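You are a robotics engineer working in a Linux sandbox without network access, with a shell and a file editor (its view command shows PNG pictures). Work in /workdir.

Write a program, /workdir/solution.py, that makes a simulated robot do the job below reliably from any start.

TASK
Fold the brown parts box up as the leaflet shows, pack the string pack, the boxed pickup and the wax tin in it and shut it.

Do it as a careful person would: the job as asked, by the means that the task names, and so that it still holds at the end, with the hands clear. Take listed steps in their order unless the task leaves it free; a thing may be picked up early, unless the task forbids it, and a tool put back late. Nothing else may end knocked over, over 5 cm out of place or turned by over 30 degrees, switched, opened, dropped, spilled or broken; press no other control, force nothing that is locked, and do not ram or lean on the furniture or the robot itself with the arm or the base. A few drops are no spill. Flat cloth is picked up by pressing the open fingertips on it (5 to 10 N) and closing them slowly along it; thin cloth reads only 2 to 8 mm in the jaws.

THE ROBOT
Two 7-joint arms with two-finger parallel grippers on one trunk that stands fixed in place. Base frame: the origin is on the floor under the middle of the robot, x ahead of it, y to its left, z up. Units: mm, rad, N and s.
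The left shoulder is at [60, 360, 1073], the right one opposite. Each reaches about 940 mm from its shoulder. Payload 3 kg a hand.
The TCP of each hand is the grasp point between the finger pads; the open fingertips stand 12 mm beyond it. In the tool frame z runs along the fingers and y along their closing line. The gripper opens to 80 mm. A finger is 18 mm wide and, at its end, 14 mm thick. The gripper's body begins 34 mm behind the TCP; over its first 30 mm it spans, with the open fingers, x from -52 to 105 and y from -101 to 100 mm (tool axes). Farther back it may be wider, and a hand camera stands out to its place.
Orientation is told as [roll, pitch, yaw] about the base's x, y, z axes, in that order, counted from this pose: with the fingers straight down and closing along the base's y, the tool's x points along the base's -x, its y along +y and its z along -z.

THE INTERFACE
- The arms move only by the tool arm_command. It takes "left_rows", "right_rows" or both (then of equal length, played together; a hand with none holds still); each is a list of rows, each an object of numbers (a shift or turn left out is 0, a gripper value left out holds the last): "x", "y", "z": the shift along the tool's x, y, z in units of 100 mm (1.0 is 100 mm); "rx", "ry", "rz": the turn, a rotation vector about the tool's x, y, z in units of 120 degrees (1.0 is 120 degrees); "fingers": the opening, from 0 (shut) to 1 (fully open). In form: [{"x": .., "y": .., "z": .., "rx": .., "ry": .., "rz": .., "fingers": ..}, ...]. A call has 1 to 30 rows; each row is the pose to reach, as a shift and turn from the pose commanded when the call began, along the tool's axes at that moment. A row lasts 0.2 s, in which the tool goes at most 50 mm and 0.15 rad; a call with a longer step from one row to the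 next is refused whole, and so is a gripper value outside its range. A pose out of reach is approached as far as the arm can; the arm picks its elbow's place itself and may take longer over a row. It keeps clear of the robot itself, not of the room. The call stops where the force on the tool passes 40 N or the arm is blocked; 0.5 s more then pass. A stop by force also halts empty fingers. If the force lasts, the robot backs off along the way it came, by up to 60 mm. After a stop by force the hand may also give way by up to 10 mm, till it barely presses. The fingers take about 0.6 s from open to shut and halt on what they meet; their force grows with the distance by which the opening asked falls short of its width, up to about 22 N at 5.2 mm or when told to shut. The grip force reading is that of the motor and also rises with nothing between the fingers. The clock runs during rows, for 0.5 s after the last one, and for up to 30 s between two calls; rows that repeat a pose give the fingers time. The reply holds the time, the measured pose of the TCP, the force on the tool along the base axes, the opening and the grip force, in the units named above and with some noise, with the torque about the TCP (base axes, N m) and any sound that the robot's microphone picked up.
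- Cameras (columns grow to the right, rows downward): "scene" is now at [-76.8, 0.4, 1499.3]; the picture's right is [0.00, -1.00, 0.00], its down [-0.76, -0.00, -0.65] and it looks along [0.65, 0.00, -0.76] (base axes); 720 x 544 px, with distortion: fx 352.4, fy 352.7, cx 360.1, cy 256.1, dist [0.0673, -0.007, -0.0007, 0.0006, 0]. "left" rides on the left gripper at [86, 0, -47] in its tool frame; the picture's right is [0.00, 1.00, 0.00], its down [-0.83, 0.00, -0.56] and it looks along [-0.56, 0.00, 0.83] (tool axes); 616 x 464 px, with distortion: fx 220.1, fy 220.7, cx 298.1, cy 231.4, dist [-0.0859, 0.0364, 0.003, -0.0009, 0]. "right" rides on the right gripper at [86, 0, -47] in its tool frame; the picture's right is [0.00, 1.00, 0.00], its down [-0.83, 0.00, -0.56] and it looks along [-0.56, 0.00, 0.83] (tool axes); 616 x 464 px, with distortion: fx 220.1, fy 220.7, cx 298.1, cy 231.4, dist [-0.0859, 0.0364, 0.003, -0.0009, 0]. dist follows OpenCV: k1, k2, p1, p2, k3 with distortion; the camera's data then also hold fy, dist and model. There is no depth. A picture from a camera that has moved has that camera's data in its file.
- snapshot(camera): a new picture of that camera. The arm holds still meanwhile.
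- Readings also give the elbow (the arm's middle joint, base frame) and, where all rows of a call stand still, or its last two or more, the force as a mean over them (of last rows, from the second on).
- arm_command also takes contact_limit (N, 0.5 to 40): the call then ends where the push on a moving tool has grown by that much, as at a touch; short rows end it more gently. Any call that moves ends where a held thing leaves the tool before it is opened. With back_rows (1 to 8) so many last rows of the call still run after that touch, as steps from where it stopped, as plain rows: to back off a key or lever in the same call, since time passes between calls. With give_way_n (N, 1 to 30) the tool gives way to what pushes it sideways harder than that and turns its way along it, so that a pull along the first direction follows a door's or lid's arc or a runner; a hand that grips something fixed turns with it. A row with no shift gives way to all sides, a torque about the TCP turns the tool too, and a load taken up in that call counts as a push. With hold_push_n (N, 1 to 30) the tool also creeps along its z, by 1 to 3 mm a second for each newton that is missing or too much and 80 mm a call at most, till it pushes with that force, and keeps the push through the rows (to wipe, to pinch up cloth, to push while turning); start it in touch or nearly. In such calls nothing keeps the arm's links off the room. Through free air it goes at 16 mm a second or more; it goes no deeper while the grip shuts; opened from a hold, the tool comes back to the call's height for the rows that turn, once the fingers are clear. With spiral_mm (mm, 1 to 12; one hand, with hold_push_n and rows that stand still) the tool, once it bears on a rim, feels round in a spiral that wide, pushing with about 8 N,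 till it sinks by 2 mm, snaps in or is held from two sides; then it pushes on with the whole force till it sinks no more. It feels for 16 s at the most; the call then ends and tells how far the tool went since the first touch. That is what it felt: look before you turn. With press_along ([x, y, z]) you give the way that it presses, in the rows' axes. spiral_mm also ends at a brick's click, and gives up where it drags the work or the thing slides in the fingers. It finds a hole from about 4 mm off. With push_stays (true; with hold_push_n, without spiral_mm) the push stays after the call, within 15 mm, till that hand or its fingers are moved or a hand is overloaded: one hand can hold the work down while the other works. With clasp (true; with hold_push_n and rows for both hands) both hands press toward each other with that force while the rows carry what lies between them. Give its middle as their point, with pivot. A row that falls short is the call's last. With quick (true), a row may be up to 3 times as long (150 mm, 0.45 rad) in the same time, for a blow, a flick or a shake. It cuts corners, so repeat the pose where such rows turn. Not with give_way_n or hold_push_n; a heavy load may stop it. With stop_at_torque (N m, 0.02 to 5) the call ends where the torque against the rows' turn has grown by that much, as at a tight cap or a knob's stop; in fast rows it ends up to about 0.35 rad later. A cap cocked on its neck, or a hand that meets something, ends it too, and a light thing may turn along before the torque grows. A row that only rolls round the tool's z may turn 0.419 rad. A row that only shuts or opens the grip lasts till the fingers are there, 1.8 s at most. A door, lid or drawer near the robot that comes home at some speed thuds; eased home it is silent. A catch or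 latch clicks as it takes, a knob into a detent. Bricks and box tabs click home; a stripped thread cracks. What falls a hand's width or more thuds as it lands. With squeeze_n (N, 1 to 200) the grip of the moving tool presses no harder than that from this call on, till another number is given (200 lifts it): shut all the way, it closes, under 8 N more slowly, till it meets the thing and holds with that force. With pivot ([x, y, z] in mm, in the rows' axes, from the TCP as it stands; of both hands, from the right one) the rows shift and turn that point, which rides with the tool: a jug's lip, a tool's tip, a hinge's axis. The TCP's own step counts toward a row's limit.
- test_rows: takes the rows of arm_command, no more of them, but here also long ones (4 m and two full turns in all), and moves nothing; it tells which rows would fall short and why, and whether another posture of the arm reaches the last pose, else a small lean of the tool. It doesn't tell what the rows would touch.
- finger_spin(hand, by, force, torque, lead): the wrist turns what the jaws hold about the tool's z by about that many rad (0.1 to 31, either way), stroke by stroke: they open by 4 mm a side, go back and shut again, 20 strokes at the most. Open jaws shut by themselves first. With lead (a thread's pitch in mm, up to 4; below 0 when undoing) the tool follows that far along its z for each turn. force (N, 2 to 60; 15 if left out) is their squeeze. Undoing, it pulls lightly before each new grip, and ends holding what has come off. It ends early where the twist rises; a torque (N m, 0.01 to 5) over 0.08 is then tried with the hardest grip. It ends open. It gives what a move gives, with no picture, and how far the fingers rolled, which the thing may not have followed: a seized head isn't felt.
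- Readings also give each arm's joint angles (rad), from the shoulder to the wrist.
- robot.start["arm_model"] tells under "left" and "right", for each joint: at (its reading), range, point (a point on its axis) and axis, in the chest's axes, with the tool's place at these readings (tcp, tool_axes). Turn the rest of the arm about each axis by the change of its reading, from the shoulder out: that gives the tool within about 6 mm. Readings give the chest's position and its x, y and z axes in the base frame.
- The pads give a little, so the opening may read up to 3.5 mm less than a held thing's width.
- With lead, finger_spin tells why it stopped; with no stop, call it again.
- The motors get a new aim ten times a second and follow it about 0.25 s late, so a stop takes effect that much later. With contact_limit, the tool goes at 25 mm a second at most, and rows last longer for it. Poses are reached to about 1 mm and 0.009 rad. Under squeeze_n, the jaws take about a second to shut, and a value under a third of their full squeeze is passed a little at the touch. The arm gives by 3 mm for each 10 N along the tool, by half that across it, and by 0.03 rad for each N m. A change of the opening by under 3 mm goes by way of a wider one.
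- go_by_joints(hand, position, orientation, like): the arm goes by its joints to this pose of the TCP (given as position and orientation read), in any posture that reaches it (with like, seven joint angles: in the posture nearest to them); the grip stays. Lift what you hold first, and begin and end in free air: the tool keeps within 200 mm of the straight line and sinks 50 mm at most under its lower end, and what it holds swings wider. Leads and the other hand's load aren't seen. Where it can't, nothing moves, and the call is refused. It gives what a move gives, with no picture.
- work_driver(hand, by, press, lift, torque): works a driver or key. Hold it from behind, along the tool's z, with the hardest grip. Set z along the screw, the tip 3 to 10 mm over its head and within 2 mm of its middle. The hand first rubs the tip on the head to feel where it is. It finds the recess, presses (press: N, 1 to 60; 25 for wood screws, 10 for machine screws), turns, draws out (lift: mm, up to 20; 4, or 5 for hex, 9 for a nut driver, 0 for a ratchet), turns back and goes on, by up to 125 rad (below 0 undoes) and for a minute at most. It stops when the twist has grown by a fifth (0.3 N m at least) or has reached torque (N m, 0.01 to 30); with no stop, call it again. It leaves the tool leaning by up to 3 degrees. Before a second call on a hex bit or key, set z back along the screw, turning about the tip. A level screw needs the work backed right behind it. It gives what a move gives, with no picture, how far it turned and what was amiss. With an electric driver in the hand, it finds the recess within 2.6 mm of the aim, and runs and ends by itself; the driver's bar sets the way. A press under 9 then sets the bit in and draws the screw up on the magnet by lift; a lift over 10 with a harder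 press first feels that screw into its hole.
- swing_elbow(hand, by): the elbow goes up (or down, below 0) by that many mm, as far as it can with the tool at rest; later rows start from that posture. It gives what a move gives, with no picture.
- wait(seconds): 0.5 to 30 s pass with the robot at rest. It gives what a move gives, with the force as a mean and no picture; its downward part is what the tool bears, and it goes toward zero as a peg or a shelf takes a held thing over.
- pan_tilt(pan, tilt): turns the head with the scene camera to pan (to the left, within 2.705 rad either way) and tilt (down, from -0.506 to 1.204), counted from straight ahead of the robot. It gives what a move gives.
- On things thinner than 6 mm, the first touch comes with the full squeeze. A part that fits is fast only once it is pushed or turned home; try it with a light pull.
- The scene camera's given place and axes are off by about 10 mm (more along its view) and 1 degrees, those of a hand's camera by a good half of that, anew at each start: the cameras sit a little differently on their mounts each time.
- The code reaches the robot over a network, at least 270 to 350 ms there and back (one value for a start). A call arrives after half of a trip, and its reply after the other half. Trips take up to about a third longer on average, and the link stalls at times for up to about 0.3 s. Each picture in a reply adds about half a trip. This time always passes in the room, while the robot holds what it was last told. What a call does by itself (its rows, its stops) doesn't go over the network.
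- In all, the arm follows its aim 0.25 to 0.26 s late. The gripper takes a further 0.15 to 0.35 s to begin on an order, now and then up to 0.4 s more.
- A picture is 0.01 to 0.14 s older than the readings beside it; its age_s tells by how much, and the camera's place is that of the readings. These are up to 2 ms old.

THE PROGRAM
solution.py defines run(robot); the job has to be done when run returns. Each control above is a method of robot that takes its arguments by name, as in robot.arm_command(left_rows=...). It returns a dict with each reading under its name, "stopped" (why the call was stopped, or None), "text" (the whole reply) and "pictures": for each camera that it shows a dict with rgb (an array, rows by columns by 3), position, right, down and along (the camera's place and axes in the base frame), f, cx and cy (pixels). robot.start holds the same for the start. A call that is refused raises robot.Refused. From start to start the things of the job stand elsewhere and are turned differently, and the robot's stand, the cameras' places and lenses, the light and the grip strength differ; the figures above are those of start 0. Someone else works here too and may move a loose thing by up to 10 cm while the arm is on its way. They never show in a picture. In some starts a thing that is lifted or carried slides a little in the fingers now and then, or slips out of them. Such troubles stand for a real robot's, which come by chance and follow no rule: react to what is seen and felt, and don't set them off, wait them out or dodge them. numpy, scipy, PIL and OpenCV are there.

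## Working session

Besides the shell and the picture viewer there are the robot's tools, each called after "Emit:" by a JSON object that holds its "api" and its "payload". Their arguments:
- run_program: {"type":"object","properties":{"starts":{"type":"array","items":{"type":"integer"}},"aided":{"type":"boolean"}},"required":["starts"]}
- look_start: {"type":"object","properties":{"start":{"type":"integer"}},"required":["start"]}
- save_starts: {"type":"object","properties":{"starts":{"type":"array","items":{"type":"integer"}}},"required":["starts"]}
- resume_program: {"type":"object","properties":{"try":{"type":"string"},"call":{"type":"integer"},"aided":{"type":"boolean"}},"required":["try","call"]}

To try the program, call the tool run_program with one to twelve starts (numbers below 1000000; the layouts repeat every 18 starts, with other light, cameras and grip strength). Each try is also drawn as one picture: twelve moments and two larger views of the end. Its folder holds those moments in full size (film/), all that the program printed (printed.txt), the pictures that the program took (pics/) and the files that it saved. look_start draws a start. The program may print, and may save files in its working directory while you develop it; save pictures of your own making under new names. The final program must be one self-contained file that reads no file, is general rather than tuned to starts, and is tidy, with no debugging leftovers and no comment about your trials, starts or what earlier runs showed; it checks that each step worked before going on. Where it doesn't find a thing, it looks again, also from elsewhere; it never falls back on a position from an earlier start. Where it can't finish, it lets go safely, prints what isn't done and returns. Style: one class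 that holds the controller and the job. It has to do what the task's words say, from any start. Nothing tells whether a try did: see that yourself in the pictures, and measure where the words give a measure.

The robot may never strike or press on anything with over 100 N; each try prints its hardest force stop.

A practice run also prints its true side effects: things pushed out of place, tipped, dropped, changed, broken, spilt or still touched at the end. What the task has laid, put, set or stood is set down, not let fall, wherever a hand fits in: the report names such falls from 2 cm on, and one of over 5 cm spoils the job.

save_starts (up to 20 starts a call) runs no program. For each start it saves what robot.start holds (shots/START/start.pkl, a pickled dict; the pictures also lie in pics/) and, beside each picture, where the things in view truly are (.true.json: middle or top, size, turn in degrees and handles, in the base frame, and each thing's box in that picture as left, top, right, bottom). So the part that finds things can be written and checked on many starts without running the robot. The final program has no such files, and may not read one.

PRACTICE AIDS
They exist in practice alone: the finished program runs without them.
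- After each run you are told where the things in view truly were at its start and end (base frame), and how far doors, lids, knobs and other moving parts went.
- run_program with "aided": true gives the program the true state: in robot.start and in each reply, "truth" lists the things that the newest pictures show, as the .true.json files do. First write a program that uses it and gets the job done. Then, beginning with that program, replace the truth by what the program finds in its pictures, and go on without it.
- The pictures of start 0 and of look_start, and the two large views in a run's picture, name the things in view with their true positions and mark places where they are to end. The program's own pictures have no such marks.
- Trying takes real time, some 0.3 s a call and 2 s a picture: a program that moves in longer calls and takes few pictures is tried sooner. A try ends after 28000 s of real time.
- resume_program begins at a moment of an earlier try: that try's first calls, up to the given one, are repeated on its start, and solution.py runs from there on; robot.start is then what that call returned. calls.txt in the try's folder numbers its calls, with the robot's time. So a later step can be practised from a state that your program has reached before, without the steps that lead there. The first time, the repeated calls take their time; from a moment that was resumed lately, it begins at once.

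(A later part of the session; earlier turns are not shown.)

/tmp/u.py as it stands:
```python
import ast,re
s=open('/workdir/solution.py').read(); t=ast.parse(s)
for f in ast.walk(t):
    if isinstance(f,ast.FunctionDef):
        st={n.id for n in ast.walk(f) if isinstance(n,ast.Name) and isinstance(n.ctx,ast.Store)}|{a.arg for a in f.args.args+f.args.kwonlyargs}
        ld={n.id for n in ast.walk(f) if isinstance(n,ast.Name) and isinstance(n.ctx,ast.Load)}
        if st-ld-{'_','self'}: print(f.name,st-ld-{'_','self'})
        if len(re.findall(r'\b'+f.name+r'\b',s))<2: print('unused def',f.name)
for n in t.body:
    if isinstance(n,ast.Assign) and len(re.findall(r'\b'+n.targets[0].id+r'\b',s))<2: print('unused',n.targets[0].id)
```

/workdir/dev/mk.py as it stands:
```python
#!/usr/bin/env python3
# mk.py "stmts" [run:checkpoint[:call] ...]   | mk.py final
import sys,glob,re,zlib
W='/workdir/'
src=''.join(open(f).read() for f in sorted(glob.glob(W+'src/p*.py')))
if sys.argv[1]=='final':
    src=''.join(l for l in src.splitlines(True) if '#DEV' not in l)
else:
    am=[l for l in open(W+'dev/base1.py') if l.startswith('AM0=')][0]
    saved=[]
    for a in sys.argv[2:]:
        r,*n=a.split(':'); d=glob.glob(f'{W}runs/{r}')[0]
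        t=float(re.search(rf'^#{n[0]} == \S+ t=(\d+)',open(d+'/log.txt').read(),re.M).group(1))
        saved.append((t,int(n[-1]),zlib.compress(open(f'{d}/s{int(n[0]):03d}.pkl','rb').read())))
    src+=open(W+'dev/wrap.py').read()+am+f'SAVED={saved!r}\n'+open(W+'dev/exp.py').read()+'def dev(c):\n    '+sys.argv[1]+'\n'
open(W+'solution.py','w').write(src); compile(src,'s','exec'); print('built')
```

```bash
cd /workdir; cp dev/final_082.py solution.py; d=$(ls -d runs/090*); cat $d/log.txt | grep -v -E ' spot | carried ' | cut -c1-170
```

```text
#515 look l q=0.97 rocked:0/0 B:31/33 Lid:1/-1 Fl:50/51 Nw:92/92 Fw:90/92 box[0.6 0.2]y0.2 
#524 grip boxed pickup left [175.  163.7   8. ] [-50.4   5.4   4.5] box[0.6 0.2]y0.2 
#538 loosened [163.9 180.8  21. ] 4 [-150.     3.     0.2] L[202 182 21] F[-2 -1 4] g0 box[0.6 0.2]y0.2 
#546 look l q=0.99 rocked:0/0 B:30/33 Lid:2/-1 Fl:49/51 Nw:92/92 Fw:90/92 box[0.7 0.2]y0.2 
#559 examine string pack 0.87 [97, 85, 85, 20, -12, 15, 23, 6, 85, 85, 86, 32, 65, 0] true[-44 5 2] err[0.7 -1.4 -0.6] y-0 box[0.7 0.2]y0.2 
#571 examine boxed pickup 0.81 [72, 61, 62, 6, -16, 10, 17, 20, 62, 56, 56, 31, 16, -24] true[198 180 -1] err[0.4 -1.3 -0.6] y0 box[0.7 0.2]y0.2 
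#571 grip boxed pickup left [197.7 181.8   7. ] [-86.   -7.   -0.5] box[0.7 0.2]y0.2 
#582 gripped 46.5 [-86.   -7.   -0.5] L[198 181 7] F[-0 -0 -0] g46 box[0.7 0.2]y0.2 
#585 look l q=0.84  box[0.2 -1.2]y-0.1 
#585 in hand 0.46 slid [0. 0. 0.] true[29 13 64] err[0.2 -1.8 -0.3] y-1 tilt7 L[29 13 72] F[0 -0 -2] g46 box[0.2 -1.2]y-0.1 
#589 down L[30 12 13] F[-1 -1 -0] g46 box[0.2 -1.2]y-0.1 
#601 look l q=0.91  box[0.2 -1.7]y-0.1 
#606 == pack_boxed_pickup t=1270 real=1140 J=0.31l4 l5:1.0/0.30 r5:0.2/0.71 box[0.2 -1.7]y-0.1 Ns=89 Fs=89 NBe=92 FBe=90 T=90 B=33 Lid=-1 Nw=92 Fw=92 Fl=51 
#607 grip wax tin right [159. -85.   6.] [19.9  0.   0. ] box[0.2 -1.7]y-0.1 
#618 gripped 48.1 [18.9  0.   0. ] R[160 -85 6] F[0 0 0] g48 box[0.2 -1.7]y-0.1 
#621 look r q=0.75  box[-0.0 -0.4]y-0.3 
#621 in hand 0.98 slid [ 0.6 -0.9  0. ] true[28 -20 63] err[-1.0 0.9 1.2] R[28 -20 70] F[0 -0 -1] g48 box[-0.0 -0.4]y-0.3 
#625 down R[27 -20 9] F[1 -0 -0] g48 box[-0.0 -0.4]y-0.3 
#631 look r q=0.96  box[-0.3 -0.0]y-0.1 
#636 == pack_wax_tin t=1328 real=1182 J=0.17r7 l5:0.2/0.70 r5:-0.7/0.41 box[-0.3 -0.0]y-0.1 Ns=89 Fs=89 NBe=92 FBe=90 T=90 B=33 Lid=-1 Nw=92 Fw=92 Fl=51 
#641 look l q=1.00 B:29/33 Lid:3/-1 Fl:50/51 box[0.3 0.0]y0.2 
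#654 under L[1 254 68] F[-0 0 0] g0 R[0 -85 41] F[-0 0 1] g0 box[0.3 0.0]y0.2 
#656 swung L[2 50 73] F[0 1 2] g76 R[-0 -85 41] F[-0 0 -0] g0 box[0.0 -4.0]y0.2 B=90 Lid=38 
#659 look r q=0.96  box[-0.5 -1.6]y0.4 Lid=60 
#659 slid [0.1 7.3 0. ] box[-0.5 -1.6]y0.4 
#661 look r q=0.96  box[-0.3 -1.1]y0.6 Lid=62 
#661 slid [0.1 7.8 0. ] box[-0.3 -1.1]y0.6 
#664 ready L[1 47 55] F[1 1 2] g76 R[-0 -119 85] F[0 0 0] g0 box[-0.3 -1.1]y0.6 
#665 tucked L[1 47 55] F[1 2 1] g76 R[-1 -67 61] F[-1 -2 0] g0 box[-0.3 -1.1]y0.6 Lid=64 Fl=102 
#666 past L[2 46 54] F[-1 3 6] g76 R[-1 -68 60] F[0 -4 -2] g0 box[-0.3 -1.1]y0.6 Fl=105 
#667 on face L[2 46 53] F[-1 3 4] g76 R[-0 -65 70] F[1 -2 -1] g0 box[-0.3 -1.1]y0.6 Lid=66 Fl=108 
#668 both L[1 45 48] F[1 2 2] g76 R[-0 -65 57] F[0 -2 -1] g0 box[-0.3 -1.1]y0.6 B=87 Lid=78 Fl=104 
#669 entered L[2 45 46] F[0 2 3] g76 R[-0 -66 57] F[-0 -3 -1] g0 box[-0.3 -0.1]y-0.0 NBe=89 Lid=82 Fl=99 
#670 eased L[1 44 46] F[0 0 2] g76 R[0 -72 57] F[-0 1 0] g0 box[-0.2 0.9]y-0.0 Fl=93 
#671 left it L[1 45 46] F[0 1 1] g76 R[0 -144 66] F[-0 0 0] g0 box[-0.2 0.9]y-0.0 
#673 pressed L[2 42 47] F[1 -1 1] g76 box[-0.3 -0.1]y-0.0 Lid=92 Fl=87 
#681 look l q=0.98 B:87/87 Lid:92/93 Fl:90/87 box[0.4 -0.1]y-0.0 
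#686 == shut t=1425 real=1261 J=0.32l4 l5:1.7/0.28 r5:1.4/0.10 box[0.4 -0.1]y-0.0 Ns=89 Fs=89 NBe=89 FBe=89 F=89 T=90 I=89 B=87 Lid=93 Fw=91 Fl=87 
```

```bash
cd /workdir && cat src/p5_shut.py && cat src/p9_job.py
```

```text
    # ---------------------------------------------------------------- shutting

    def on_cover(self, angles, radius):
        """A point on the outer face of the lid or flap, for the angles of back wall, lid and perhaps flap."""
        point, total = vec(0, 71.8, 1.5), 0
        for angle, length in zip(angles, (*(48.9, 132.8)[:len(angles) - 1], radius)):
            total += angle
            point = point + length * vec(0, cos(total), sin(total))
        return point + vec(0, sin(total), -cos(total)) * CARD / 2

    def on_lid(self, lid, back=90, slid=(0, 0), radius=None):
        """The waypoint at which one finger leads the lid while the other comes to lie behind the back wall.

        With a radius, the fingers stay shut and lead the lid that far from its crease.
        """
        total, opening = back + lid, 0
        if radius is None and lid < 30:
            radius = np.interp(total, (30, 45, 73, 96, 132), (142, 120, 110, 92, 69))
            opening = np.interp(total, (73, 96), (0, 76))
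        elif radius is None:
            radius, opening = np.interp(total, (96, 132), (57, 69)) - 0.9 * slid[1], 76
        lean = np.interp(total, (5, 25, 132, 154, 166, 182), (26, 52, 52, 31, 24, 5)) + min(1.1 * slid[1], 13)
        leading = opening / 2 + FINGER_THICK * np.clip((180 - total - lean) / 20, 0, 1)
        point = self.on_cover((back, lid), radius) + vec(0, cos(lean), -sin(lean)) * leading
        return point + slid[0] * ACROSS, vec(0, 4, lean), opening

    def inspect_cover(self):
        """Measures the back wall, the lid and the flap, and tells whether the box is shut."""
        self.hover('left', (-60, 50), (0, 0, 0), 320, grip=80)
        view, grid = self.picture('left'), self.grid(self.frame()[0], 400)
        evidence = self.evidence('box', view, grid)
        guesses = [{'back wall': back, 'lid': lid, 'flap': 50 if back + lid < 170 else 90}
                   for back, lid in product(range(6, 91, 6), range(0, 91, 6))]
        scores = [(evidence * self.cover('box', view, {**self.state, **guess}, grid)).sum() for guess in guesses]
        shapes = [{**shape, 'flap': 50} for shape in OPEN_SHAPES if not shape['rocked']]
        self.look('left', guesses[np.argmax(scores)], shapes)
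        return self.state['back wall'] + self.state['lid'] > 174

    def get_behind_lid(self, back, lid, radius=None):
        """Puts one hand behind the open lid, and the other where it keeps the box from sliding."""
        start = point, attitude, opening = self.on_lid(lid, back - min(7, (back + lid) / 4.5), radius=radius)
        self.hover('left', point + 35 * ALONG, attitude, 240, grip=opening, elbow=0)
        self.move('left', point + vec(0, 35, 35))
        self.move_exactly('left', point, contact_limit=5, step=5)
        self.park('right', 90)
        self.reach('right', vec(0, -94 if back + lid < 125 else -150, 41), (90, 0, -35))
        self.shift('right', 10 * ALONG, step=5)
        self.log('under', 'left', 'right')  #DEV
        return start

    def restore_back_wall(self):
        """Creases the back wall anew if it has been pressed down, or else the wings would land on the back ears."""
        for _ in range(3):
            back, lid = self.state['back wall'], self.state['lid']
            if back > np.interp(lid, (0, 12, 18, 36), (28, 16, 28, 40)):
                return
            radius = 118 if back + lid > 35 else 141  # a low lid is lifted by its flap
            self.get_behind_lid(back, lid, radius)
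            arc = [self.on_lid(lid, at, radius=radius) for at in np.linspace(back + 8, 110 - 0.5 * lid, 8)]
            self.move('left', *arc, step=5, contact_limit=10)
            self.log('restored', 'left', 'right')  #DEV
            self.move('left', *[at for at in arc[:0:-1] if at[0][1] > self.tip('left')[1]], arc[0], step=12)
            self.clear_hands()
            self.inspect_cover()

    def swing_lid_over(self):
        """Brings the lid from behind the box to above it. Returns how far the leading finger has slid on it."""
        back, lid = self.state['back wall'], self.state['lid']
        start = self.get_behind_lid(back, lid)
        stages = (0, 45), (3, 70), (5, 80), (8, 88), (25, 90), (42, 90), (50, 90), (57, 90), (64, 90)
        path = [(max(bend, lid), at) for bend, at in stages if at >= min(back, 90)]
        if self.move('left', start, *[self.on_lid(*at) for at in path if sum(at) < 135], step=5, contact_limit=15):
            raise RuntimeError('the lid is held up')
        self.log('swung', 'left', 'right')  #DEV
        self.move('right', vec(0, -140, 50), (vec(0, -135, 95), (90, 0, -3)))
        self.move('left', *[self.on_lid(*at) for at in path if sum(at) >= 135], step=8)
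        self.state.update({'back wall': 89, 'lid': 62})
        slid = np.zeros(3)
        for _ in range(2):
            self.look('right')
            slid += self.aimed_tip('left') - self.on_lid(64, slid=slid)[0]
            self.log(f'slid {slid}')  #DEV
            if np.linalg.norm(slid) > 18:
                raise RuntimeError('the box slides away under the lid')
            self.move('left', self.on_lid(64, slid=slid), step=2)
        return slid

    def tuck_flap(self, slid):
        """Bends the flap in by its tip, no farther than needed, and leads it down behind the front wall."""
        def against_tip(flap, gap=0):
            attitude = vec(90, 0, -np.interp(flap, (50, 98), (3, 8)))
            tip = self.on_cover((90, 64, flap), 40.5)
            return tip + 9 * tool_axes(attitude)[:, 2] - corner(attitude, ALONG) - gap * ALONG, attitude

        def on_face(lid):
            attitude = vec(90, 0, -np.interp(lid, (70, 75), (14, 24)))
            face = self.on_cover((90, lid, np.interp(lid, (70, 75), (103, 106))), 26)
            return face - corner(attitude, ALONG), attitude

        flap = np.clip(self.state['flap'], 25, 50)
        self.move_exactly('right', *against_tip(flap, 25))
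        self.log('ready', 'left', 'right')  #DEV
        self.move('right', *map(against_tip, np.linspace(flap, 100, 8)), step=8)
        self.log('tucked', 'left', 'right')  #DEV
        self.move('left', self.on_lid(70, slid=slid), step=1.5, rest=3)
        self.log('past', 'left', 'right')  #DEV
        self.move('right', on_face(70), step=3)
        self.log('on face', 'left', 'right')  #DEV
        self.move_both([self.on_lid(lid, slid=slid) for lid in range(71, 76)], map(on_face, range(71, 76)))
        self.log('both', 'left', 'right')  #DEV
        self.move('left', self.on_lid(78, slid=slid), step=2, contact_limit=12)
        jammed = self.force('left')[2] > 12
        self.log('entered', 'left', 'right')  #DEV
        self.shift('right', -8 * ALONG, step=2)
        self.log('eased', 'left', 'right')  #DEV
        self.shift('right', vec(0, -70, 10))
        self.log('left it', 'left', 'right')  #DEV
        if jammed:
            raise RuntimeError('the flap does not go in')

    def shut(self):
        if self.inspect_cover():
            return
        self.restore_back_wall()
        slid = self.swing_lid_over()
        self.tuck_flap(slid)
        path = [self.on_lid(lid, slid=slid * (1, (92 - lid) / 12, 1)) for lid in (80, 84, 88, 90)]
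        if self.move('left', *path[:2], step=3, contact_limit=12):
            raise RuntimeError('the flap stands on the front wall')
        self.move('left', *path[2:], step=4, rest=20)
        self.log('pressed', 'left')  #DEV
        self.park('right')
        self.shift('left', vec(0, 4, 8), step=3)
        if not self.inspect_cover():
            raise RuntimeError('the lid does not stay shut')

    # ---------------------------------------------------------------- the job

    def clear_hands(self):
        """Takes both hands up and out to their sides, the higher one first unless the other is in its way."""
        def is_out(hand):
            _, sideways, upwards = self.frame()[1] @ (self.parking_spot(hand) - self.tip(hand))
            return sideways * HANDS[hand] < 15 and upwards < 50

        held_up = set()
        for hand in sorted(HANDS, key=lambda hand: -self.tip(hand)[2]) * 3:
            try:
                if not is_out(hand):
                    if hand in held_up or self.joint_room(hand, self.reply[hand + '_joint angles']) < 0.08:
                        self.unwind(hand)
                    self.let_go(hand)
                    self.park(hand, feeling=bool(held_up))
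            except (RuntimeError, self.robot.Refused) as trouble:
                held_up.add(hand)
                print(f'The {hand} hand is held up: {trouble}')
        if not all(map(is_out, HANDS)):
            raise RuntimeError('the hands do not get clear')

    def attempt(self, step, tries=6):
        """Does a step; after a trouble it lets go, looks how things stand now and tries again."""
        held_up_at = []
        for number in range(tries):
            try:
                if number:
                    self.clear_hands()
                    if step != self.survey:
                        self.inspect_box()
                    if step in self.folding_steps():
                        self.make_room(held_up_at)
                step()
                self.clear_hands()
                self.mark(step.__name__)  #DEV
                return True
            except (RuntimeError, self.robot.Refused) as trouble:
                self.trouble(trouble)  #DEV
                held_up_at = self.hand_poses()
                print(f'{step.__name__.replace("_", " ")}: {trouble}')
        return False

    def folding_steps(self):
        return [self.fold_near_side, self.square_up, self.fold_far_side, self.fold_front_ears, self.fold_back_ears,
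                self.raise_front_wall, self.lock_front_wall, self.raise_back_wall, self.fold_near_wing,
                self.fold_far_wing, self.crease_flap, self.set_tray_down]

    def steps(self):
        return [self.survey, *self.folding_steps(), self.pack_string_pack, self.pack_boxed_pickup,
                self.pack_wax_tin, self.shut]

    def do_job(self):
        steps = self.steps()
        while steps and self.attempt(steps[0]):
            steps.pop(0)
        if not steps:
            print('The box is folded, packed and shut.')
            return
        print('Not done:', ', '.join(step.__name__.replace('_', ' ') for step in steps))
        try:
            self.clear_hands()
        except (RuntimeError, self.robot.Refused) as trouble:
            print('The hands could not be taken clear:', trouble)


def run(robot):
    BoxPacker(robot).do_job()
```

```bash
cd /workdir && cat src/p4_pack.py
```

```text
    # ---------------------------------------------------------------- packing

    def place_of(self, item):
        """An item's foot point and turn in the box frame."""
        return self.to_box(self.frame(item)[0]), self.state[item, 'yaw'] - self.state['box', 'yaw']

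    def corners_of(self, item):
        return self.to_box(self.solids(item, self.state)[0])

    def top_of(self, item):
        return self.corners_of(item)[:, 2].max()

    def is_on_edge(self, item):
        return abs(self.state[item, 'roll']) > STEEP

    def is_tilted(self, item):
        return np.hypot(self.state[item, 'pitch'], self.state[item, 'roll']) > 8

    def is_over_box(self, item):
        return (np.abs(self.place_of(item)[0][:2]) < (80, 70)).all()

    def expect(self, item, point, yaw):
        origin, axes = self.frame()
        x, y, _ = origin + axes @ point
        self.state.update({(item, 'x'): x, (item, 'y'): y, (item, 'z'): point[2],
                           (item, 'yaw'): yaw + self.state['box', 'yaw'], (item, 'pitch'): 0, (item, 'roll'): 0})

    def spot(self, item, view, reach):
        """Looks for an item within reach of where it is expected. Tells whether it is there."""
        before = dict(self.state)
        yaws = [self.state[item, 'yaw']] if is_round(item) or self.is_tilted(item) else range(0, 180, 5)
        score = self.search(item, view, self.frame(item)[0], reach, yaws)
        self.fit(item, [view], {}, spans=(9, 6, 4, 3) if view['camera'] in HANDS else (3, 2))
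        self.log(f'spot {item} {view["camera"][0]} {score:.2f} {self.share:.2f} {self.item_error(item)}')  #DEV
        # A glimpse of orange or green from afar is enough, while dark patches are many.
        found = score >= (0.5 if view['camera'] in HANDS or item == 'boxed pickup' else 0.3)
        if not found:
            self.state = before
        return found

    def spot_close(self, hand, item, view, reach):
        """Finds an item in a hand's picture, or else from either side, as a lamp may glare on it."""
        if self.spot(item, view, reach):
            return
        above = vec(*self.aimed_tip(hand)[:2], 150)
        for side in (-1, 1):
            self.move(hand, above, above + (-30, 70 * side, 0), rest=1)
            view = self.picture(hand)
            self.move(hand, above)
            if self.spot(item, view, reach):
                return
        raise RuntimeError(f'the {item} is not where it was thought to be')

    def find_items(self, view, items):
        """Searches the whole table in a picture. Returns the items that were found."""
        found = []
        for item in items:
            before = dict(self.state)
            self.expect(item, self.to_box(vec(650, 30, self.state['table'])), 0)
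            if self.spot(item, view, 400):
                found.append(item)
            else:
                self.state = before
        return found

    def look_over_table(self, sought=None):
        self.overview = self.picture('scene')
        elsewhere = (self.packed | set(self.fallen)) - {sought}
        found = self.find_items(self.overview, [item for item in ITEMS if item not in elsewhere])
        self.overview['state'] = dict(self.state)
        self.table_points += [self.frame(item)[0] for item in found]
        return found

    def find_item(self, item):
        """Looks with the head first, then with each hand from high above. Tells whether the item was found."""
        if item in self.look_over_table(item):
            return True
        for hand, side in HANDS.items():
            view = self.view_from(hand, vec(620, 130 * side), 330, lean=15)
            self.park(hand)
            if self.find_items(view, [item]):
                return True
        return False

    def clearest(self, item, views, middle, reach):
        return max(views, key=lambda view: self.search(item, view, middle, reach, range(0, 180, 10)))

    def examine(self, hand, item):
        """Works out from three pictures how a fallen item has come to lie. Tells whether it is there at all."""
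        before, middle, results = dict(self.state), self.frame(item)[0], []
        ground = CARD * self.is_over_box(item)
        # From straight above, the lamps glare on the labels.
        views = [self.view_from(hand, middle[:2] + offset, 140, lean=22)
                 for offset in ((40, -95), (150, 0), (40, 95))[::-HANDS[hand]]]
        self.park(hand)
        clearest = self.clearest(item, views, middle, 60)
        for pitch, roll in STANCES:
            if is_round(item) and abs(pitch) > STEEP:
                continue
            self.state = {**before, (item, 'pitch'): pitch, (item, 'roll'): roll}
            self.state[item, 'z'] += ground - self.corners_of(item)[:, 2].min()
            score = self.search(item, clearest, middle, 60, range(0, 180, 10))
            freedom = {(item, key): 12 for key in ('z', 'pitch', 'roll') if pitch or roll}
            share = self.fit(item, views, freedom, spans=(14, 10, 6, 4, 3))
            sunk = max(0, ground - 3 - self.corners_of(item)[:, 2].min())
            results.append((share - 0.1 * bool(freedom) - sunk / 25, score, self.state))
        share, score, self.state = max(results, key=lambda result: result[0])
        self.log(f'examine {item} {score:.2f} {[int(100 * r[0]) for r in results]} {self.item_error(item)}')  #DEV
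        return share > 0.35 or score > 0.5

    def find_fallen(self, item):
        """Looks for a fallen item, first between where it last lay and the box."""
        self.expect(item, self.place_of(item)[0] * (0.5, 0.5, 0), 0)
        middle = self.frame(item)[0]
        hand = 'left' if middle[1] > 0 else 'right'
        views = [self.picture('scene'), self.view_from(hand, middle[:2] + (90, -120), 240, lean=22)]
        self.search(item, self.clearest(item, views, middle, 180), middle, 180, range(0, 180, 10))
        if not (self.examine(hand, item) or self.find_item(item) and self.examine(hand, item)):
            raise RuntimeError(f'the {item} is not in sight')

    def review_fall(self):
        """Finds out how things lie after a fall, which may have upset what was packed. Returns the uppermost."""
        if max(self.fallen.values()) > 12:
            raise RuntimeError('a fallen item cannot be taken up again')
        self.look_over_table()
        for item in sorted(self.packed):
            yaw, _, home = BERTHS[item]
            self.expect(item, vec(*home, CARD), yaw)
            if not (self.examine('left', item) and self.is_packed(item)):
                self.packed.remove(item)
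                self.fallen[item] = 0
        for item in self.fallen:
            self.find_fallen(item)
        item = max(self.fallen, key=self.top_of)
        self.fallen[item] += 1
        return item

    def points_on(self, *things):
        """Base-frame points spread over the upper faces of things."""
        solids = [solid for thing in things for solid in self.solids(thing, self.state)]
        ends = vec(*[pair for solid in solids for pair in combinations(solid[1::2 if len(solid) < 20 else 4], 2)])
        return np.linspace(ends[:, 0], ends[:, 1], 25).reshape(-1, 3)

    def surroundings(self, item):
        """Points on all other things, and under the open lid, where a hand cannot get from above."""
        points = self.points_on('box', *(other for other in ITEMS if other != item))
        under = np.concatenate([points - drop * UP for drop in (25, 50, 75, 100)])
        points = np.r_[points, under[under[:, 2] > self.state['table'] + 30]]
        return points[np.unique(points // 5, axis=0, return_index=True)[1]]

    def choose_grip(self, item, hands):
        """Hand and waypoint to take an item across its width, and whether that grip is square to it.

        The hand is to stay off the table, the box, the other items and the leaflet that leans behind them.
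        """
        foot, item_yaw = self.place_of(item)
        length, width, height = ITEMS[item]
        away, around = self.frame()[1][0], self.surroundings(item)
        around = around[np.linalg.norm((around - self.frame(item)[0])[:, :2], axis=1) < 170]
        skews, offsets = (range(-80, 81, 20), [0]) if is_round(item) else ((0, -18, 18, -34, 34), (0, -20, 20))
        leans, options = range(-48, 49, 8), []
        if self.is_tilted(item):
            pitch, skews, offsets, leans = self.state[item, 'pitch'], [0], [0], leans[4:-4]
            foot = foot - (turn(item_yaw * UP) @ turn(pitch * ALONG))[:, 0] * sin(pitch) * (length - 50) / 2
        for hand, half_turn, skew, lean, tilt in product(hands, (0, 180), skews, leans, (0, -7, 7)):
            yaw = wrap(item_yaw + half_turn + skew, -60 * HANDS[hand])
            skew = abs(skew) * (length != width)
            lengthwise, crosswise, _ = turn(yaw * UP).T
            attitude = vec(yaw, *(lean * lengthwise + tilt * crosswise)[:2])
            body = BODY @ tool_axes(attitude).T
            widest = 80 if skew else width + 18
            level = max(6, 1.5 - corner(attitude, -UP, widest)[2], 7 - body[:, 2].min())
            on_leaflet = (body @ away - 0.6 * (body[:, 2] + level)).max() - 45
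            cost = (abs(lean) + 0.7 * abs(tilt) + 3 * skew + max(0, 19 - body[:, 2].min()) + max(0, on_leaflet)
                    + abs(yaw + 30 * HANDS[hand]) / 30 - HANDS[hand] * self.frame(item)[0][1] / 30)
            cost += 150 * sum(abs(wrap(yaw - failed, 0, 180)) < 12 and np.linalg.norm(foot - at) < 12
                              for at, failed in self.failed_grips)
            grips = []
            for offset, rise, narrowing in product(offsets, (0, 3), (0, 9)):
                point, opening = foot + offset * lengthwise + (level + rise) * UP, widest - narrowing * (not skew)
                depth = max(0, intrusion(around, *self.pose(point, attitude), opening) + 2.5)
                square = abs(lean) <= 8 and not (skew or offset or self.is_tilted(item))
                extra = 60 * (not square) + abs(offset) + 2 * rise + narrowing + 40 * min(depth, 6) + 3 * depth
                if level + rise < height - 1:
                    grips.append((cost + extra, hand, (point, attitude, opening), square))
                if not depth:
                    break
            options += sorted(grips, key=lambda option: option[0])[:1]
        for _, hand, waypoint, square in sorted(options, key=lambda option: option[0]):
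            if self.can_reach(hand, *waypoint[:2]):
                return hand, waypoint, square
        raise RuntimeError(f'the {item} is out of reach')

    def close_in(self, item):
        """Goes down to an item, looking again on the way. Returns the grip that is then the best."""
        hand, (point, attitude, _), _ = self.choose_grip(item, HANDS)
        self.log(f'grip {item} {hand} {point} {attitude}')  #DEV
        self.park(hand, attitude[0], grip=80)
        self.move(hand, (point + 170 * UP, attitude))
        for gap in (80, 36, 36, 36, 36):
            above = vec(*point[:2], max(map(self.top_of, ITEMS)) + gap)
            while above[2] < 150 and intrusion(self.surroundings(item), *self.pose(above, attitude), 80) > 0:
                above += 10 * UP
            self.move(hand, (above, attitude), rest=1)
            self.spot_close(hand, item, self.picture(hand), 150)
            grip = _, (point, attitude, _), _ = self.choose_grip(item, [hand])
            if np.abs(attitude - self.attitude(hand)).max() > 25:
                self.hover(hand, point, attitude, 170, grip=80)
            elif gap == 36 and np.linalg.norm((point - self.aimed_tip(hand))[:2]) < 6:
                break
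        return grip

    def way_out(self, item):
        """Direction and distance from an item to where there is more room; sideways if it stands on edge."""
        foot, yaw = self.place_of(item)
        angles = yaw + np.arange(-90, 270, 180 if self.is_on_edge(item) else 10)
        ways = np.c_[cos(angles), sin(angles)]
        if self.is_over_box(item):
            room = ways @ (BERTHS[item][1] - foot[:2])
            return angles[room.argmax()], np.clip(room.max(), 10, 38)
        around = self.to_box(self.surroundings(item))
        gaps = cKDTree(around[around[:, 2] > 8, :2]).query(foot[:2] + np.linspace(10 * ways, 50 * ways, 5))[0]
        return angles[np.argmax(gaps.min(0) + gaps[-1] / 3 - 5 * ways[:, 0])], 36

    def loosen(self, hand, item):
        """Draws an item by its top out of a tight corner, or off its edge."""
        corners, on_edge = self.corners_of(item), self.is_on_edge(item)
        top = corners[corners[:, 2] > self.top_of(item) - 12].mean(0)
        angle, distance = self.way_out(item)
        way = turn(angle * UP)[:, 0]
        in_line = vec(wrap(angle + 90, -20 * HANDS[hand], 180), *(3 * way[:2]))
        turned = [vec(-yaw * HANDS[hand], *(lean * way[:2])) for lean, yaw in product((3, 18), range(-90, 211, 30))]
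        around = self.surroundings(item)
        attitude = min([in_line] + [attitude for attitude in turned if self.can_reach(hand, top, attitude)],
                       key=lambda attitude: max(0, intrusion(around, *self.pose(top, attitude), 0) + 4))
        self.reach(hand, vec(*top[:2], 105) + (-3 if on_edge else 3) * way, attitude, height=140)
        self.touch(hand, 8)
        distance, opening = 55 if on_edge else distance, 0
        if attitude is in_line and not on_edge:
            # The jaws open on the way, so that one finger holds a wall back while the other draws.
            distance, opening = distance / 2, distance + 3
        self.move(hand, (self.aimed_tip(hand) + distance * way, attitude, opening), grip=0, step=1.5,
                  hold_push_n=3, press_along=-UP)
        self.log(f'loosened {top} {angle:.0f} {attitude}', hand)  #DEV
        self.fallen.setdefault(item, 0)
        self.clear_hands()
        self.inspect_box()

    def take(self, hand, item, point, attitude, opening):
        """Grips an item. Tells whether the fingers got all the way down beside it."""
        self.move_exactly(hand, point + 40 * UP, attitude, grip=opening, contact_limit=5, step=5)
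        held_up = self.move(hand, point, contact_limit=4, step=3) and self.tip(hand)[2] > point[2] + 3
        if held_up:
            self.failed_grips.append((self.place_of(item)[0], attitude[0]))
            if self.tip(hand)[2] > self.top_of(item) - 3:
                raise RuntimeError(f'the fingers do not get down beside the {item}')
            self.shift(hand, 1.5 * UP)
        self.stay(hand, 7, grip=0)
        self.log(f'gripped {self.opening(hand):.1f} {attitude}', hand)  #DEV
        if self.opening(hand) < ITEMS[item][1] - 6:
            raise RuntimeError(f'the {item} is not between the fingers')
        return not held_up

    def check_held(self, hand, item):
        if self.opening(hand) < ITEMS[item][1] - 6:
            self.fallen[item] = 0
            raise RuntimeError(f'the {item} slipped out of the fingers')

    def carry(self, hand, item, depth, *waypoints):
        """Carries an item that hangs `depth` below the fingertips, no higher than things under the way ask for."""
        around = self.to_box(self.surroundings(item))
        path = [np.r_[self.aimed_tip(hand), self.attitude(hand)]]
        for point, attitude in waypoints:
            count = 2 + int(np.linalg.norm(point[:2] - path[-1][:2]) / 20)
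            path += list(np.linspace(path[-1], np.r_[point, attitude], count)[1:])
        heights = []
        for pose in path:
            distance = np.linalg.norm(around[:, :2] - pose[:2], axis=1)
            underside = (BODY @ tool_axes(pose[3:]).T)[:, 2].min()
            heights.append(12 + max(around[distance < 62, 2].max(initial=15) + depth,
                                    around[distance < 112, 2].max(initial=0) - underside))
        self.move(hand, *[(vec(*pose[:2], max(heights[max(i - 1, 0):i + 2])), pose[3:])
                          for i, pose in enumerate(path)], step=25)
        self.log(f'carried {np.round(heights).astype(int).tolist()}', hand)  #DEV
        self.check_held(hand, item)

    def lower(self, hand, point):
        """Lowers a held item till it rests. Tells by how much it is held up above the point."""
        if not self.move(hand, point + 7 * UP, contact_limit=4, step=4):
            self.touch(hand, -2)
        self.log('down', hand)  #DEV
        return self.tip(hand)[2] - point[2]

    def release(self, hand, item):
        self.stay(hand, 6, grip=max(ITEMS[item][1], self.opening(hand)) + 5)
        self.shift(hand, 22 * UP, step=8)
        self.fallen.pop(item, None)

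    def set_aside(self, hand, item):
        """Puts a held item on a free part of the table, clear of the box, where an upright hand can take it."""
        point, attitude = self.aimed_tip(hand), self.attitude(hand)
        attitude[1:] -= 0.35 * self.state[item, 'pitch'] * turn(self.place_of(item)[1] * UP)[:2, 0]
        origin, axes = self.frame()
        grid = self.grid(origin, 500)
        own = cv2.dilate(self.cover(item, self.overview, self.overview['state'], grid), np.ones((13, 13), np.uint8))
        crowding = cv2.GaussianBlur(self.obstacles([self.overview], grid) * (1 - own), (0, 0), 40 / CELL)
        spots, crowding = grid[::4, ::4].reshape(-1, 3), crowding[::4, ::4].ravel()
        # The table's edges are hard to see, so only what lies between places where things have lain counts as table.
        under_blank = origin + vec((0, -175, 0), (80, -175, 0), (60, 290, 0)) @ axes.T
        edges = ConvexHull(vec(*self.table_points, *under_blank)[:, :2]).equations
        outside = (spots[:, :2] @ edges[:, :2].T + edges[:, 2]).max(1)

        def distance(points):
            return cKDTree(np.array(points)[:, :2]).query(spots[:, :2])[0]

        limits = (distance([self.arms[side]['point'][0] for side in HANDS]) - 750, 50 * (outside - 15),
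                  105 - distance(self.points_on('box')), 2 * (70 - distance(self.surroundings(item))))
        cost = distance([self.aim[hand][0]]) + 8 * np.maximum(limits, 0).sum(0) + 3000 * crowding
        spots = (self.to_box(spot) + point[2] * UP for spot in spots[np.argsort(cost)[:150]])
        spot = next((spot for spot in spots if self.can_reach(hand, spot, attitude)
                     and intrusion(self.surroundings(item), *self.pose(spot, attitude), 60) < 0), point)
        self.log(f'aside {point} {spot}')  #DEV
        beside = vec(max(spot[0], min(point[0], 170)), *spot[1:])
        self.carry(hand, item, point[2], (beside, attitude), (spot, attitude))
        self.lower(hand, spot)
        self.release(hand, item)
        self.expect(item, vec(*spot[:2], 0), attitude[0])
        self.park(hand)

    def put_in(self, hand, item):
        """Carries an item round the open lid and sets it down in the box where the fingers have room."""
        yaw, landing = BERTHS[item][0], vec(*BERTHS[item][1], CARD)
        u, v, z = self.aimed_tip(hand)
        depth = z - self.place_of(item)[0][2]
        attitude = vec(wrap(yaw, -20 * HANDS[hand], 180), 0, 0)
        beside = vec(max(u - 40, 170), landing[1], 0) if v > 60 else vec(u, v, 0)
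        self.carry(hand, item, depth, (beside, self.attitude(hand)), (landing, attitude))
        for attempt in range(3):
            self.stay(hand, 1)
            self.check_held(hand, item)
            view = self.look(hand)
            self.expect(item, self.tip(hand) - depth * UP, yaw)
            self.fit(item, [view], {(item, 'z'): 1, (item, 'yaw'): 1}, spans=(30, 20, 12, 8, 5))
            lengthwise = turn(yaw * UP)[:, 0]
            slid = lengthwise * ((self.place_of(item)[0] - self.tip(hand)) @ lengthwise)
            self.log(f'in hand {self.share:.2f} slid {slid} {self.item_error(item)}', hand)  #DEV
            point = landing - slid + depth * UP
            self.move_exactly(hand, point + 58 * UP, attitude)
            if self.lower(hand, point) < (13 if attempt < 2 else 32):
                break
            self.carry(hand, item, depth)
        else:
            raise RuntimeError(f'the {item} does not go down into the box')
        self.check_held(hand, item)
        self.release(hand, item)
        self.expect(item, landing, yaw)

    def push_home(self, hand, item):
        """Pushes an item that lies in the box towards its wall, to leave room for the next."""
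        yaw, landing, home = BERTHS[item]
        way = np.sign(vec(*home, 0) - vec(*landing, 0))
        foot = self.place_of(item)[0]
        distance = (vec(*home, 0) - foot) @ way
        if distance < 8:
            return
        behind = foot + 7 * UP - way * (((foot - self.corners_of(item)) @ way).max() + FINGER_THICK)
        self.move(hand, foot + 62 * UP, grip=0, rest=4)
        self.move_exactly(hand, behind - 8 * way + 55 * UP)
        if self.move(hand, behind - 8 * way, contact_limit=4, step=4) and self.tip(hand)[2] > behind[2] + 3:
            raise RuntimeError(f'the fingers do not get behind the {item}')
        self.move(hand, behind + distance * way, contact_limit=5, step=3)
        self.shift(hand, -4 * way)
        self.expect(item, foot + distance * way, yaw)

    def look_into_box(self, hand, item):
        foot, yaw = self.place_of(item)
        self.hover(hand, (15, 0), (wrap(BERTHS[item][0], -20 * HANDS[hand], 180), 0, 0), 130, grip=80)
        self.stay(hand, 2)
        view = self.look(hand)
        self.expect(item, vec(*foot[:2], CARD), yaw)
        self.spot_close(hand, item, view, 80)

    def put_back(self, hand, item, position, axes):
        point, attitude = self.to_box(position + TIP * axes[:, 2]), attitude_of(self.frame()[1].T @ axes, hand)
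        self.carry(hand, item, point[2], (point, attitude))
        self.lower(hand, point)
        self.release(hand, item)

    def is_packed(self, item):
        """Whether an item lies in the box, clear of where the lid's wings and flap come down."""
        u, v, z = self.corners_of(item).T
        return np.abs(u).max() < 76 and v.min() > -57 and v.max() < 70 and z.max() < 45

    def fetch(self, item, into_box):
        """Takes an item into the box if that is wanted and can be done at once, else to where it lies better.

        Returns the hand if the item is now in the box.
        """
        hand, (point, attitude, opening), square = self.close_in(item)
        misses = sum(np.linalg.norm(self.place_of(item)[0] - at) < 12 for at, _ in self.failed_grips)
        depth = intrusion(self.surroundings(item), *self.pose(point, attitude), opening)
        tight = depth > (5 if self.fallen.get(item, 0) > 1 else 1) or opening == 80 or misses % 2
        if self.is_on_edge(item) or tight and self.can_reach(hand, point, (0, -3, 0)):
            self.loosen(hand, item)
            return None
        square = self.take(hand, item, point, attitude, opening) and square
        source = self.aim[hand]
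        try:
            if into_box and square and self.opening(hand) < ITEMS[item][1] + 2:
                self.put_in(hand, item)
                return hand
            self.set_aside(hand, item)
        except RuntimeError:
            if self.reply[hand + '_gripper_force'] > 4 and self.opening(hand) > 30:
                self.put_back(hand, item, *source)
            raise
        return None

    def make_room(self, hand_poses):
        """Sets aside any item that lay in the way of the hands when they were held up."""
        for item in ITEMS:
            if self.find_item(item) and max(intrusion(self.points_on(item), *pose) for pose in hand_poses) > -8:
                self.fetch(item, into_box=False)

    def next_item(self):
        return next(item for item in ITEMS if item not in self.packed)

    def find_next(self):
        item = self.next_item()
        if not self.find_item(item):
            raise RuntimeError(f'the {item} is not in sight')
        if self.is_over_box(item):
            self.look_into_box('right', item)
            self.clear_hands()
        return item

    def stow(self, hand, item):
        self.push_home(hand, item)
        self.look_into_box(hand, item)
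        if not self.is_packed(item):
            raise RuntimeError(f'the {item} is not in its place in the box')
        self.fallen.pop(item, None)
        self.packed.add(item)

    def pack(self, wanted):
        """Packs an item, and once more any that a fall upsets on the way."""
        due = list(ITEMS)[:list(ITEMS).index(wanted) + 1]
        for _ in range(11):
            if self.packed.issuperset(due):
                return
            if tray_tilt(self.state) > 10:
                self.set_tray_down()
            self.clear_hands()
            item = self.review_fall() if self.fallen else self.find_next()
            its_turn = item == self.next_item() and len(self.fallen) < 2
            # What has fallen into the box is taken up and laid in properly, unless that fails time and again.
            if its_turn and self.is_packed(item) and (item not in self.fallen or self.fallen[item] > 8):
                hand = 'right'
            else:
                hand = self.fetch(item, into_box=its_turn)
            if hand:
                self.stow(hand, item)
        raise RuntimeError(f'the {wanted} cannot be gripped squarely')

    def pack_string_pack(self):
        self.pack('string pack')

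    def pack_boxed_pickup(self):
        self.pack('boxed pickup')

    def pack_wax_tin(self):
        self.pack('wax tin')
```

```bash
cd /workdir && dev/mk.py final && python3 /tmp/u.py; awk 'length>120' solution.py | wc -l; wc -l solution.py; grep -n "DEV\|truth\|open(" solution.py | head; python3 -c "import ast;ast.parse(open('solution.py').read())"; cp solution.py dev/final_091.py
```

```text
built
unused def __init__
0
1754 solution.py
```

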